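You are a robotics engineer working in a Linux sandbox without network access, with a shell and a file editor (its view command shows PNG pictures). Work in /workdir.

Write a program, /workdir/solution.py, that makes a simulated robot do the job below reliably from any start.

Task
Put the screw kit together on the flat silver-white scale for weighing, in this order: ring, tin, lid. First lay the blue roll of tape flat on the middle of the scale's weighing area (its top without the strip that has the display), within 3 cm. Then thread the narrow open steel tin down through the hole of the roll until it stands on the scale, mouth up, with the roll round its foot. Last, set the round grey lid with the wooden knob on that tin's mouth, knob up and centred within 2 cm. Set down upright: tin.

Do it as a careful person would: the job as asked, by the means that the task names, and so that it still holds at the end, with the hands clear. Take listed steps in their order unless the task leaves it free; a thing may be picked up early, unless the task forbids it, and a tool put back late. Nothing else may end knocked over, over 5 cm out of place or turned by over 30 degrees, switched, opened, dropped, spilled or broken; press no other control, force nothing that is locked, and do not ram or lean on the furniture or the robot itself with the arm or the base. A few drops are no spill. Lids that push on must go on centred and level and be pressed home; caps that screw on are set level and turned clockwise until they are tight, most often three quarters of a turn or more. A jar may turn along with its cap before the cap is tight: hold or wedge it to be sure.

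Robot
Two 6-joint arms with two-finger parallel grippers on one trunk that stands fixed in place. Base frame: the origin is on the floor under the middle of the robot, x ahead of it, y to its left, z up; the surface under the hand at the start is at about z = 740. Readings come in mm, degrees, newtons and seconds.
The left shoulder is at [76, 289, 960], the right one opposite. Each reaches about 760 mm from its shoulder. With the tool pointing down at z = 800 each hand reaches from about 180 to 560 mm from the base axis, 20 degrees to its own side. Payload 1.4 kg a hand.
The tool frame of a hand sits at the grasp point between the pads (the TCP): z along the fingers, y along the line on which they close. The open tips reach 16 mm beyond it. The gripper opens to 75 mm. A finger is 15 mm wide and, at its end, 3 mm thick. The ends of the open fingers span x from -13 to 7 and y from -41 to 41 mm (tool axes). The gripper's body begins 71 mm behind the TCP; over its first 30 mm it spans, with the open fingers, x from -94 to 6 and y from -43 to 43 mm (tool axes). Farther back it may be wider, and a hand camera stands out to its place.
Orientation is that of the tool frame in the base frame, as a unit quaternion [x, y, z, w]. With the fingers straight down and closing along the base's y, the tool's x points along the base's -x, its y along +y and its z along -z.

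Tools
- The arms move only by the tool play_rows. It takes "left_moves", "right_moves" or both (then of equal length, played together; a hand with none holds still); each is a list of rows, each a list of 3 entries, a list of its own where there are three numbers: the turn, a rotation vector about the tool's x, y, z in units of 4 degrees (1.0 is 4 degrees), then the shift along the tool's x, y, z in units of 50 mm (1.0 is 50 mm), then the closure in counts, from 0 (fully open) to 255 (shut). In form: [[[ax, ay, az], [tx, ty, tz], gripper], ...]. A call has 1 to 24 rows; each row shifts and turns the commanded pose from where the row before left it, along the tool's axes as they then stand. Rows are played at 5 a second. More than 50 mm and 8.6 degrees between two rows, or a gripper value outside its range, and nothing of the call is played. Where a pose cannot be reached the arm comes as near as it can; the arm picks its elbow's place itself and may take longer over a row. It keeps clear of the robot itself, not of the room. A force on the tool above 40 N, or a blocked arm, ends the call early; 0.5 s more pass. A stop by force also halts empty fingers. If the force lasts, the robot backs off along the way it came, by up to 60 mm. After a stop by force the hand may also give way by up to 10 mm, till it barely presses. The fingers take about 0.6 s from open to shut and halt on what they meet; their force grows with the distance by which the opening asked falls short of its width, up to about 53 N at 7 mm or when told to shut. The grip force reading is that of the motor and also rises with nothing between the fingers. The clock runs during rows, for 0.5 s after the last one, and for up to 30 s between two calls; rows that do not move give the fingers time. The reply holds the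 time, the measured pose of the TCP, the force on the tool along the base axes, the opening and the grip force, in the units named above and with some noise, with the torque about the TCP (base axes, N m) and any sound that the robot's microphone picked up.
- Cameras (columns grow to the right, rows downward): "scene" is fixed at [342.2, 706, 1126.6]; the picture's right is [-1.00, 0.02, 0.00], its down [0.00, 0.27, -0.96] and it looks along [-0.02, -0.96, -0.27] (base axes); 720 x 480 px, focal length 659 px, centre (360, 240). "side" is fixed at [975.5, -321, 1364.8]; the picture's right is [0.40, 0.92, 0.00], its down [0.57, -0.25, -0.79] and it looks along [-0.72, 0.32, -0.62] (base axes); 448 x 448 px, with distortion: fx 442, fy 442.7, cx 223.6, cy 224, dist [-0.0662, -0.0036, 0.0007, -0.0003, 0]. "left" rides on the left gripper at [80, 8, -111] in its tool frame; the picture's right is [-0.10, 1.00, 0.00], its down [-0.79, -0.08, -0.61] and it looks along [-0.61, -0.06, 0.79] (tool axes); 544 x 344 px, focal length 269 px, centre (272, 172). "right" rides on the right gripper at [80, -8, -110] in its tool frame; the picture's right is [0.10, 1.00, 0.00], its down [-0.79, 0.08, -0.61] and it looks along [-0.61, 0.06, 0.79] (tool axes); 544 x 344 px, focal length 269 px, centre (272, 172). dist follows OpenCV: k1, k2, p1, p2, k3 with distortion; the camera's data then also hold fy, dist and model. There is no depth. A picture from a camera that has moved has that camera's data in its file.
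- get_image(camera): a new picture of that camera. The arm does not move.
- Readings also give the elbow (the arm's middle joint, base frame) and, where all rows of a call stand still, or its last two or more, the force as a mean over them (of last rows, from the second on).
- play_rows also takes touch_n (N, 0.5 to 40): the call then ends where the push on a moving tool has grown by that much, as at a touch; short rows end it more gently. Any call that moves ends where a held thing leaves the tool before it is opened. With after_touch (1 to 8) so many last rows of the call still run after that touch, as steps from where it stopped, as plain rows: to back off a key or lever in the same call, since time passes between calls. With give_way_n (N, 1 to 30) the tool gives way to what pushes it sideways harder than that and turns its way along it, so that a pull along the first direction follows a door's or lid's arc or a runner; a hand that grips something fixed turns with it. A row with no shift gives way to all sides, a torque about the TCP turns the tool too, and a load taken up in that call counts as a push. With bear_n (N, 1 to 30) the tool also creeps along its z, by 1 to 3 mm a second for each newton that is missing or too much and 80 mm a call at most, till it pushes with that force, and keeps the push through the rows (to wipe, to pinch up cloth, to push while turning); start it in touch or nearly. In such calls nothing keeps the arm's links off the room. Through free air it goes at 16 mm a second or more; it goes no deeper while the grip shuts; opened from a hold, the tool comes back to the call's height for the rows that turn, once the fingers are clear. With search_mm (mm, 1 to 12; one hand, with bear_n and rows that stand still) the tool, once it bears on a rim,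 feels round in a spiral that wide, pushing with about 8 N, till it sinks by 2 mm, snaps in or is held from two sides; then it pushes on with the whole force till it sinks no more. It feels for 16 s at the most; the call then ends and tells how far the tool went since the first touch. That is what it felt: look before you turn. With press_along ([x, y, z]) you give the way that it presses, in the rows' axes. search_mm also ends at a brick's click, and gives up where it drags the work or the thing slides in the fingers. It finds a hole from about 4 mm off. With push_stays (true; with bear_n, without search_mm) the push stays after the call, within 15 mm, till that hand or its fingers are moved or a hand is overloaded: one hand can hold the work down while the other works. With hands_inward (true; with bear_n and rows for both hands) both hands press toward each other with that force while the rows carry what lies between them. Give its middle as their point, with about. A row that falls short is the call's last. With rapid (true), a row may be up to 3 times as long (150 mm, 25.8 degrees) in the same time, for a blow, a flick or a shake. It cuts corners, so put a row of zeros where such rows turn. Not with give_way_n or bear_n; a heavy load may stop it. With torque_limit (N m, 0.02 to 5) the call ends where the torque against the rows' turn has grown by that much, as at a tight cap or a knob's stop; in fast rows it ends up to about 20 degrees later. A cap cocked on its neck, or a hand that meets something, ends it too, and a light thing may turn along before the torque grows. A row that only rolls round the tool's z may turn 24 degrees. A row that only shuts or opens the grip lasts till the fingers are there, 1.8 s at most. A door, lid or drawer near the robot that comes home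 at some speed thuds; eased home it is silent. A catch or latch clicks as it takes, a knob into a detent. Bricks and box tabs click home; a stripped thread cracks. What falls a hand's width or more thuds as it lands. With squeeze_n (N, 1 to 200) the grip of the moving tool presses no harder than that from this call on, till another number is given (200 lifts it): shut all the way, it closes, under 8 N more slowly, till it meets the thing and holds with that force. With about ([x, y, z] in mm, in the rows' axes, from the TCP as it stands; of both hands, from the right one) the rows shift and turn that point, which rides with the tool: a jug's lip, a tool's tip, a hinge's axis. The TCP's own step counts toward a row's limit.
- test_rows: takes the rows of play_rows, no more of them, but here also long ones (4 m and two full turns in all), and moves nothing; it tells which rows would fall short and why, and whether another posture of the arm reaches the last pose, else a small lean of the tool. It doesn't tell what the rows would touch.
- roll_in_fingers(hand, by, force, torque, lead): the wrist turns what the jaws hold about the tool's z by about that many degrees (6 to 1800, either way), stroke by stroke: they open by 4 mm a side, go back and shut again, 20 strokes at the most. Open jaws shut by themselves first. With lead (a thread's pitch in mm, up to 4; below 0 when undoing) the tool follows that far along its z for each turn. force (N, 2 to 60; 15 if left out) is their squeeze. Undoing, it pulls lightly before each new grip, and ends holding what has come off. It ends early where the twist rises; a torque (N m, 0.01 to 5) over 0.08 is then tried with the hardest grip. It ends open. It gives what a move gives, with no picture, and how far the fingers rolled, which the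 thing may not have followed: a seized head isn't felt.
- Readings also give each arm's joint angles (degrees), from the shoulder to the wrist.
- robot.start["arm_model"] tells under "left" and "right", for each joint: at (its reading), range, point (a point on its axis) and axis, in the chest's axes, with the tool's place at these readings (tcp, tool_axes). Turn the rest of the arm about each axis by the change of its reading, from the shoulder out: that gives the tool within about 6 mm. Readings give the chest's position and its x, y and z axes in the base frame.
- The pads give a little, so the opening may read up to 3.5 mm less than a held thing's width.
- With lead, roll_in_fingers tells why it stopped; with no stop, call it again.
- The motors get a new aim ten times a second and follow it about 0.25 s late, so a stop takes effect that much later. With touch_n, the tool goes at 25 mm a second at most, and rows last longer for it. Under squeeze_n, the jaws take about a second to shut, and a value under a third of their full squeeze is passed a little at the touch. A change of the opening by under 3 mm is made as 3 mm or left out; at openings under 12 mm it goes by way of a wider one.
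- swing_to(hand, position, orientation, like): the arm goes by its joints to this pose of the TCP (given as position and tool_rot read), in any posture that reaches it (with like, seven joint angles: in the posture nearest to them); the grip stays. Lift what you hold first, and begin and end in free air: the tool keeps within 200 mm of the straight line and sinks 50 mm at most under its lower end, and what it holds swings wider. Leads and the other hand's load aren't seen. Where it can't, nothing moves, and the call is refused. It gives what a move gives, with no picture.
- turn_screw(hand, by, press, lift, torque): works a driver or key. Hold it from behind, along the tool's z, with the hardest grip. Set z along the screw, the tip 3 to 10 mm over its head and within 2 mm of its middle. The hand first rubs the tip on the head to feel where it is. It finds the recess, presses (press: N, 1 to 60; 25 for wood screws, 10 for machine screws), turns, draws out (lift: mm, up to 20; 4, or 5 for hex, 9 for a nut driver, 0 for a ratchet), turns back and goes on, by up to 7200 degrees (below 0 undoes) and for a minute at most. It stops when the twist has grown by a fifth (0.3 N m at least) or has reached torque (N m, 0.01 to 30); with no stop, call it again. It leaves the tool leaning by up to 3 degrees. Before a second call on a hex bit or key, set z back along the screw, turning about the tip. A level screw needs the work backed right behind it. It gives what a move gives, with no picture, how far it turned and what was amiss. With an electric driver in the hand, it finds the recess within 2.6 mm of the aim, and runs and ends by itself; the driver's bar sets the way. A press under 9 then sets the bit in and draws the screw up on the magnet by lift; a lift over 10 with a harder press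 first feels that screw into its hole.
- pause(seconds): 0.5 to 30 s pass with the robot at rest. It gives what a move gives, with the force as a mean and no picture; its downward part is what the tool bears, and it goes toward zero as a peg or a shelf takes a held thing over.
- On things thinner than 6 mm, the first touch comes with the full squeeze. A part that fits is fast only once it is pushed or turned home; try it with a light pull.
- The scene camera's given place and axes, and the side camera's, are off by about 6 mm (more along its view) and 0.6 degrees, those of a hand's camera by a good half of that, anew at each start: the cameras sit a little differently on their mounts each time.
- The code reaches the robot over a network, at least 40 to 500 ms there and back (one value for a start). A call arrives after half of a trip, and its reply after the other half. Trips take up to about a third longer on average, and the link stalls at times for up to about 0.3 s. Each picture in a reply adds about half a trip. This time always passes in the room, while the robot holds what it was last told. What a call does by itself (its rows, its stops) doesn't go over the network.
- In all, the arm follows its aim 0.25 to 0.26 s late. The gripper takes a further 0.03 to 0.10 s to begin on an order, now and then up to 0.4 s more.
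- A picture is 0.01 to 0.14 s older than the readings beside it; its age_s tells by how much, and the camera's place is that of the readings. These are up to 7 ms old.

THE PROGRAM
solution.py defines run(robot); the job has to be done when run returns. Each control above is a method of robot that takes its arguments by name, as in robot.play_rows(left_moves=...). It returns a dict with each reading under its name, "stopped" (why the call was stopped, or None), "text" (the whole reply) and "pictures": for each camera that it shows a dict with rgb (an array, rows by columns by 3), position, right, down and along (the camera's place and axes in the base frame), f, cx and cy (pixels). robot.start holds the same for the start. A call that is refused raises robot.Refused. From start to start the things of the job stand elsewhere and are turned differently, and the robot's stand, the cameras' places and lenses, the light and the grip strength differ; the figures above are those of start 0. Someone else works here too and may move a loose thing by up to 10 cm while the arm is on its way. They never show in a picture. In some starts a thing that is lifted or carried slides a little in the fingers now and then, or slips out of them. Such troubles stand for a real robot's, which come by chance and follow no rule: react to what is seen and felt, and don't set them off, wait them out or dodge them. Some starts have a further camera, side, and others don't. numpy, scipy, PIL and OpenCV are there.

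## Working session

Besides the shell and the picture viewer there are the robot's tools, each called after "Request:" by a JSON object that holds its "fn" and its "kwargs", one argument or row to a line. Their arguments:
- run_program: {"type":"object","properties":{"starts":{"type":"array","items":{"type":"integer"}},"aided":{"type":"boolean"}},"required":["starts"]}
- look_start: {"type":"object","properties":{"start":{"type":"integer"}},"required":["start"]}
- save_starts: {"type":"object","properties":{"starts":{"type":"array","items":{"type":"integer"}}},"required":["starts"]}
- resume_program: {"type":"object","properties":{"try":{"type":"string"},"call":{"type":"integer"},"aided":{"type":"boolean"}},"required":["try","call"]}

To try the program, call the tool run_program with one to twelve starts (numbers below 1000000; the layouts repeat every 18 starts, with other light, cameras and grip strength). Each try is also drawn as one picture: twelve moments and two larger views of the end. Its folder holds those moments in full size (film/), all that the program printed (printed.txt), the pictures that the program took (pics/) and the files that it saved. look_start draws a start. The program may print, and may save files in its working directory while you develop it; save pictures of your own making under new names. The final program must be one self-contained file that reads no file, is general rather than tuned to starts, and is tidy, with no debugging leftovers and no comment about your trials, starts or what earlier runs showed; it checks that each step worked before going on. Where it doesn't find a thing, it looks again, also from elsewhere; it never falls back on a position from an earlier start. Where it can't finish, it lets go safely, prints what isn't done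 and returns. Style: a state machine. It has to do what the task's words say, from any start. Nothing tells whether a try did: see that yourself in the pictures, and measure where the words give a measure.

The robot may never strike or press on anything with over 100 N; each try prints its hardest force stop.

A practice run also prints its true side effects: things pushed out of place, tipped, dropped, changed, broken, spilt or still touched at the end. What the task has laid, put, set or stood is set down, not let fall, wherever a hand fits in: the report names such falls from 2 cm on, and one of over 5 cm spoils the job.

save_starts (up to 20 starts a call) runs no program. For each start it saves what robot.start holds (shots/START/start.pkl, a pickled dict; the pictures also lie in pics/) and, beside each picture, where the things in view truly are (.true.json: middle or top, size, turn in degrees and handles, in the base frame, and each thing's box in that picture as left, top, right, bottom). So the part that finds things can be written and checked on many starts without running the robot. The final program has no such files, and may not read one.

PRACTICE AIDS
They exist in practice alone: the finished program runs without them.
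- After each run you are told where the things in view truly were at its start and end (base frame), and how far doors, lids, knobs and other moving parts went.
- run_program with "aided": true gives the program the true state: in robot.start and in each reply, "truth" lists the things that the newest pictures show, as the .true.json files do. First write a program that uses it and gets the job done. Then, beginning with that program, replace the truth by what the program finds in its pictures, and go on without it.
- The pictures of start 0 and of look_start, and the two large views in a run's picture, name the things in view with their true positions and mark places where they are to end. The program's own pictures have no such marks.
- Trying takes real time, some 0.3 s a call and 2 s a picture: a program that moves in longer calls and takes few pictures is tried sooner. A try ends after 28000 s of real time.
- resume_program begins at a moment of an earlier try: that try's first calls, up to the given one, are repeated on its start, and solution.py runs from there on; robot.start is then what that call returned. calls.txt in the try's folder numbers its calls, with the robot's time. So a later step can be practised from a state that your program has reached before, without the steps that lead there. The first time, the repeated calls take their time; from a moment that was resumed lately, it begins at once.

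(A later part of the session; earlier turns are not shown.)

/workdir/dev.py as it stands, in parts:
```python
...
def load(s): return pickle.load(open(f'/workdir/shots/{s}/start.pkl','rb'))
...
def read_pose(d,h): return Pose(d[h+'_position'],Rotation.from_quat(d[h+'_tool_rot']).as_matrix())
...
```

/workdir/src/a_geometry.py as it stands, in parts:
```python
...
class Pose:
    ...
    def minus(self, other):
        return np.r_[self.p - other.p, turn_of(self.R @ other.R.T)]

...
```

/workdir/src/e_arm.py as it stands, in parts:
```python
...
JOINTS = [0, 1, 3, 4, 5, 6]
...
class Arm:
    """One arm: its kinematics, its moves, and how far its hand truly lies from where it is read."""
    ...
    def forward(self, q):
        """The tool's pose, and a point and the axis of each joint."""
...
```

View /workdir/v/r.png

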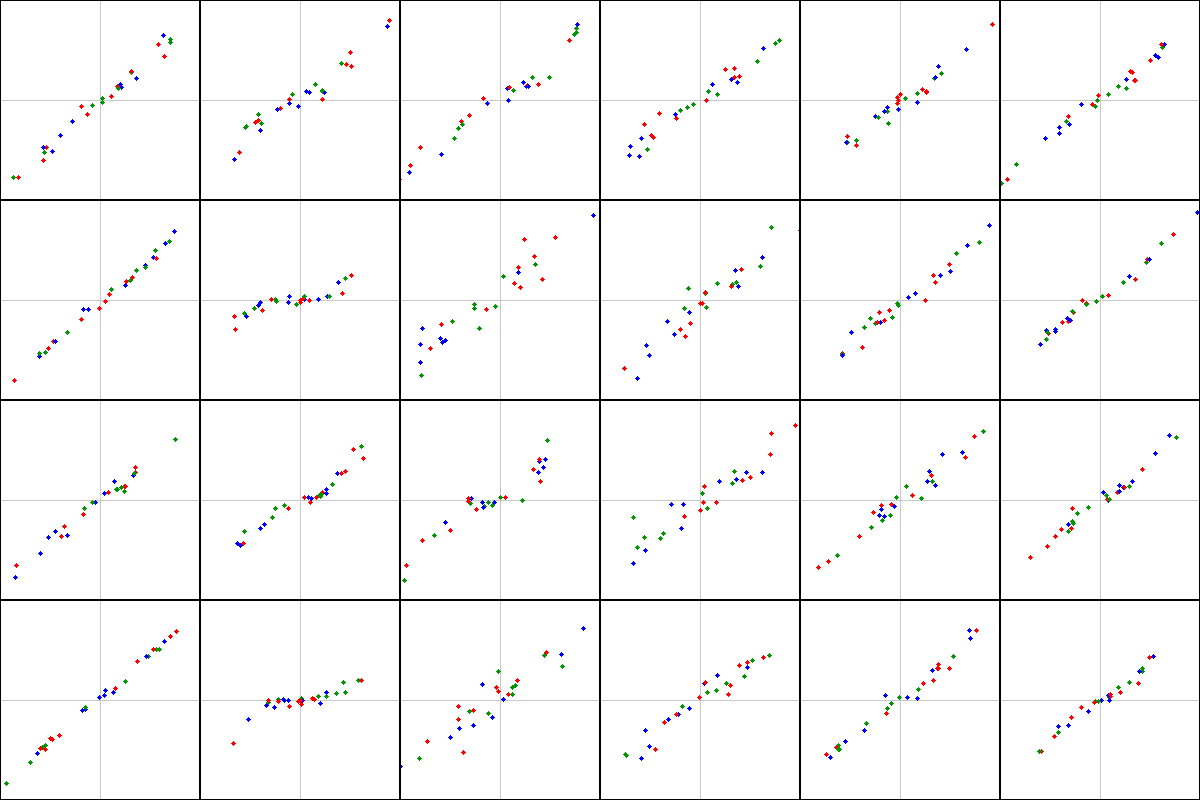

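```bash
cd /workdir && cat > t14.py <<'EOF'
exec(open('/workdir/dev.py').read())
np.set_printoptions(precision=2,suppress=True,linewidth=220,sign=' ',floatmode='fixed')
d=np.degrees
for r in ('005_start1',):
    L=pickle.load(open(f'runs/{r}/log.pkl','rb'))
    st=L[0][3]
    class R: start=st
    arms={s:Arm(R,s) for s in('left','right')}
    out=[];last=None
    for e in L:
        if e[0]=='call' and e[1]=='play_rows': last=e[3]
        if e[0]=='step':
            a=arms[e[1]];raw=np.array(last[e[1]+'_joint angles'])[JOINTS]
            out.append((e,raw,a.forward(e[5])[0].minus(read_pose(last,e[1])),last['clock'],last[e[1]+'_wrist_force']))
    prev=None
    for e,raw,err,clock,f in out[28:56]:
        if prev is not None: print(e[3],'cmd',d(e[5]-e[4])[1:4],'moved',(raw-prev)[1:4],'lag',d(e[5])-raw,'ik-raw',(d(e[7])-raw)[1:4],'mm',err[:3],f)
        prev=raw
EOF
python3 t14.py
```

```text
5 cmd [ 1.22  1.05  0.65] moved [ 0.70  1.00  0.50] lag [ 0.26  0.68 -0.13  0.51  0.56  0.23] ik-raw [ 0.00 -0.12  0.02] mm [-2.51 -1.09 -8.23] [-4.4, 1.2, 0.1]
8 cmd [-1.86 -1.53 -1.43] moved [-0.10 -1.30 -0.60] lag [-0.09 -1.07 -0.37 -0.31 -0.02 -0.76] ik-raw [-0.04  0.03  0.00] mm [  3.04   0.38  14.51] [-0.9, 0.6, -2.4]
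2 cmd [ 2.25  1.11 -0.09] moved [ 0.00  2.00 -1.20] lag [-0.17  1.18 -1.26  0.79 -0.26  0.05] ik-raw [ 0.14 -0.23  0.16] mm [ 1.63  0.76 -5.14] [3.7, -1.9, 1.6]
5 cmd [-2.63  0.91 -0.14] moved [-0.30 -0.40  0.60] lag [-0.00 -1.15  0.05  0.05  0.08  0.20] ik-raw [ 0.06 -0.01  0.05] mm [ 0.28 -0.21 12.03] [-3.2, 1.4, -1.2]
8 cmd [ 1.35 -1.88 -1.42] moved [ 0.00 -1.10 -1.30] lag [ 0.26  0.19 -0.73 -0.07  0.35 -0.38] ik-raw [ 0.08 -0.12  0.15] mm [ 2.26 -2.27  3.88] [-4.5, 2.4, -1.4]
2 cmd [-0.11  1.83  0.22] moved [ 0.10  0.50  0.10] lag [-0.17 -0.02  0.60  0.05 -0.14  0.13] ik-raw [-0.02 -0.03 -0.05] mm [-2.41  1.48 -4.92] [-2.8, 0.0, 1.0]
5 cmd [-0.69 -2.86  1.93] moved [ 0.00 -2.10  2.00] lag [-0.05 -0.71 -0.15 -0.02  0.01 -0.48] ik-raw [-0.01 -0.08  0.02] mm [ 0.69  0.47  7.97] [-4.6, 0.4, -2.9]
8 cmd [ 0.38  2.74 -0.27] moved [-0.10  2.50 -0.50] lag [ 0.14 -0.23  0.08  0.22  0.26 -0.45] ik-raw [ 0.01 -0.15  0.16] mm [-1.00  0.06  0.63] [7.8, -1.4, 1.3]
2 cmd [-1.65  0.49 -0.10] moved [-0.50  0.30  0.00] lag [-0.16 -1.38  0.27  0.12 -0.15 -0.30] ik-raw [ 0.01  0.04 -0.06] mm [-0.56  1.21 12.17] [-1.0, 0.6, -1.9]
5 cmd [ 1.28 -0.97 -0.63] moved [-0.10 -0.20 -0.30] lag [ 0.26 -0.00 -0.50 -0.21  0.28  0.14] ik-raw [-0.03  0.01  0.01] mm [ 1.75 -3.22  4.05] [-3.3, 1.0, -0.2]
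8 cmd [ 0.75 -1.72  1.33] moved [ 0.00 -0.80  0.40] lag [-0.19  0.75 -1.42  0.71  0.12  0.20] ik-raw [ 0.07 -0.01  0.00] mm [ 3.07  0.73  1.06] [-2.0, -0.3, 1.1]
2 cmd [ 0.80  1.93 -1.28] moved [ 0.80  1.00 -1.00] lag [ 0.28  0.75 -0.48  0.44  0.31 -0.51] ik-raw [-0.02 -0.09  0.16] mm [-0.22 -1.44 -5.92] [-8.6, 2.8, -0.3]
5 cmd [ 0.54 -2.46  1.38] moved [ 0.60 -1.80  1.10] lag [ 0.16  0.69 -1.15  0.72 -0.31 -0.56] ik-raw [ 0.02  0.04 -0.07] mm [ 0.93 -2.54 -0.72] [-6.4, 3.5, -0.5]
8 cmd [-0.98  1.70 -1.53] moved [ 0.10  0.80 -1.00] lag [ 0.33 -0.39 -0.24  0.19  0.47 -0.25] ik-raw [ 0.01  0.01 -0.05] mm [-0.21 -2.07  5.25] [-3.2, 1.2, -1.2]
2 cmd [ 0.48  1.23 -0.53] moved [ 0.00  1.40 -0.80] lag [ 0.18  0.09 -0.41  0.47  0.65 -0.26] ik-raw [ 0.05 -0.14  0.09] mm [-0.18 -0.06  0.40] [2.8, -0.6, 2.3]
5 cmd [-1.35 -1.10 -0.22] moved [-0.20 -0.60  0.10] lag [-0.09 -1.06 -0.91  0.15 -0.16 -0.36] ik-raw [ 0.02 -0.15  0.17] mm [ 3.41 -0.67 16.77] [-0.8, 0.5, -2.1]
8 cmd [ 1.61 -1.54  1.74] moved [ 0.00 -1.50  1.40] lag [ 0.32  0.54 -0.95  0.50  0.55  0.27] ik-raw [ 0.02  0.05 -0.09] mm [ 1.06 -2.29  0.11] [-5.6, 2.1, -2.0]
2 cmd [-1.59  2.60  0.32] moved [-0.30  1.90  0.30] lag [ 0.17 -0.75 -0.25  0.52 -0.03 -0.45] ik-raw [ 0.02 -0.06  0.01] mm [-0.99 -1.88  7.88] [-0.5, 0.0, -0.8]
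5 cmd [ 0.09  0.30 -0.33] moved [ 0.00  0.60 -0.20] lag [ 0.20 -0.66 -0.55  0.39 -0.26  0.01] ik-raw [-0.02 -0.00 -0.01] mm [ 0.23 -3.50  9.39] [-1.2, 1.0, -1.5]
8 cmd [-0.88 -1.72 -1.83] moved [-0.50 -1.60 -1.70] lag [-0.09 -1.04 -0.67  0.26  0.20 -0.43] ik-raw [ 0.01 -0.20  0.12] mm [  2.02   1.25  14.03] [3.7, -1.6, -0.6]
2 cmd [ 1.32 -1.25  2.76] moved [ 0.00 -0.90  2.10] lag [ 0.04  0.28 -1.02  0.92  0.50  0.44] ik-raw [ 0.01 -0.04  0.02] mm [ 0.93  0.62  1.63] [-1.1, 0.4, -0.4]
5 cmd [-0.15  0.41 -1.23] moved [ 0.00 -0.70  0.30] lag [ 0.30  0.14  0.09 -0.61  0.03 -0.08] ik-raw [ 0.10 -0.15  0.05] mm [ 0.09 -3.63 -0.14] [-1.2, 0.5, 1.1]
8 cmd [ 1.05  3.09 -1.11] moved [ 0.60  3.40 -2.20] lag [-0.23  0.59 -0.22  0.48 -0.45 -0.39] ik-raw [-0.01 -0.02  0.03] mm [-0.71  1.52 -5.97] [5.2, -1.4, 1.1]
2 cmd [-1.40 -1.78 -0.30] moved [-0.10 -1.20  0.00] lag [ 0.15 -0.71 -0.79  0.19  0.50 -0.49] ik-raw [ 0.11 -0.21  0.24] mm [ 2.81 -0.47 12.98] [3.8, -1.1, -0.8]
5 cmd [ 1.60  0.05  0.83] moved [ 0.10  0.00  0.40] lag [-0.19  0.79 -0.75  0.62  0.26 -0.41] ik-raw [ 0.05 -0.16  0.08] mm [ 0.94  2.88 -4.95] [1.1, -0.7, 0.9]
8 cmd [-1.86 -1.04  0.48] moved [-0.10 -1.20  0.80] lag [ 0.31 -0.98 -0.59  0.30 -0.07  0.13] ik-raw [ 0.07 -0.16  0.12] mm [ 0.22 -3.96 13.46] [8.0, -2.3, -0.7]
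2 cmd [-0.79  0.83 -2.32] moved [-0.80  0.40 -1.90] lag [ 0.42 -0.97 -0.16 -0.12  0.21  0.18] ik-raw [ 0.04 -0.09  0.07] mm [-0.32 -4.04 11.59] [12.2, -2.5, 0.2]
```

```bash
cd /workdir && cat > t15.py <<'EOF'
exec(open('/workdir/dev.py').read())
from scipy.optimize import least_squares
np.set_printoptions(precision=2,suppress=True,linewidth=220,sign=' ',floatmode='fixed')
d=np.degrees
for far in (0,1):
  groups=[]
  for r in ('005_start1','005_start4'):
    L=pickle.load(open(f'runs/{r}/log.pkl','rb'))
    class R: start=L[0][3]
    arms={s:Arm(R,s) for s in('left','right')}
    S=[e for e in L if e[0]=='step']
    for g in (far,far+2):
        G=S[g*28:(g+1)*28];a=arms[G[0][1]]
        tool,pts,ax=a.forward(G[0][4]);J=np.hstack([np.cross(ax,tool.p-pts),ax*100]).T/57.3
        groups.append((J,d(np.array([e[5]-e[4] for e in G])),d(np.array([e[7]-e[6] for e in G])),d(G[0][4]),tool.p-pts))
  def res(x,groups):
    out=[]
    for J,dc,dm,_,_ in groups:
        s=np.zeros(6)
        for i,(c,m) in enumerate(zip(dc,dm)):
            s2=np.clip(s+c,-x[:6],x[:6]);pred=s+c-s2;s=s2
            if i>1: out.append(J@(pred-m))
    return np.array(out)
  f=least_squares(lambda x:res(x,groups).ravel(),np.full(6,.4),bounds=(0,2))
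  print('far',far,groups[0][3],f.x,'rms',res(f.x,groups).std(0),'none',res(np.zeros(6),groups).std(0),np.hypot(*groups[0][4][:,:2].T))
  for g in groups:
    f=least_squares(lambda x:res(x,[g]).ravel(),np.full(6,.4),bounds=(0,2));print('    ',f.x,res(f.x,[g]).std(0))
EOF
python3 t15.py
```

```text
far 0 [ 16.79  -9.58 134.76   9.26  91.39   1.37] [ 0.20  0.38  0.43  0.34  0.17  0.26] rms [ 1.07  0.95  1.28  0.36  0.52  0.41] none [ 3.26  2.46  5.66  0.95  1.67  0.91] [ 351.54  331.53  375.48  140.67   60.27   62.67]
     [ 0.16  0.38  0.42  0.37  0.11  0.27] [ 1.29  1.08  1.25  0.36  0.55  0.43]
     [ 0.26  0.36  0.44  0.35  0.19  0.24] [ 1.11  0.97  1.54  0.35  0.57  0.37]
     [ 0.22  0.36  0.43  0.36  0.21  0.27] [ 0.65  0.67  0.81  0.41  0.35  0.34]
     [ 0.19  0.44  0.46  0.26  0.16  0.30] [ 1.03  0.72  1.27  0.32  0.52  0.38]
far 1 [16.84 43.34 68.59 14.88 88.96 -0.66] [ 0.18  0.84  0.38  0.22  0.24  0.30] rms [ 1.09  1.21  2.30  0.33  0.51  0.38] none [  2.89   2.87  11.83   0.97   2.31   0.80] [ 616.79  596.78  415.61  165.91   83.07   78.44]
     [ 0.15  0.75  0.39  0.17  0.21  0.31] [ 1.00  1.13  1.62  0.27  0.48  0.35]
     [ 0.18  0.79  0.36  0.33  0.31  0.21] [ 1.04  1.00  2.10  0.27  0.50  0.34]
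     [ 0.20  0.95  0.39  0.25  0.31  0.25] [ 1.10  1.03  2.32  0.32  0.49  0.47]
     [ 0.17  0.87  0.31  0.30  0.13  0.43] [ 1.07  1.29  2.25  0.40  0.46  0.44]
```

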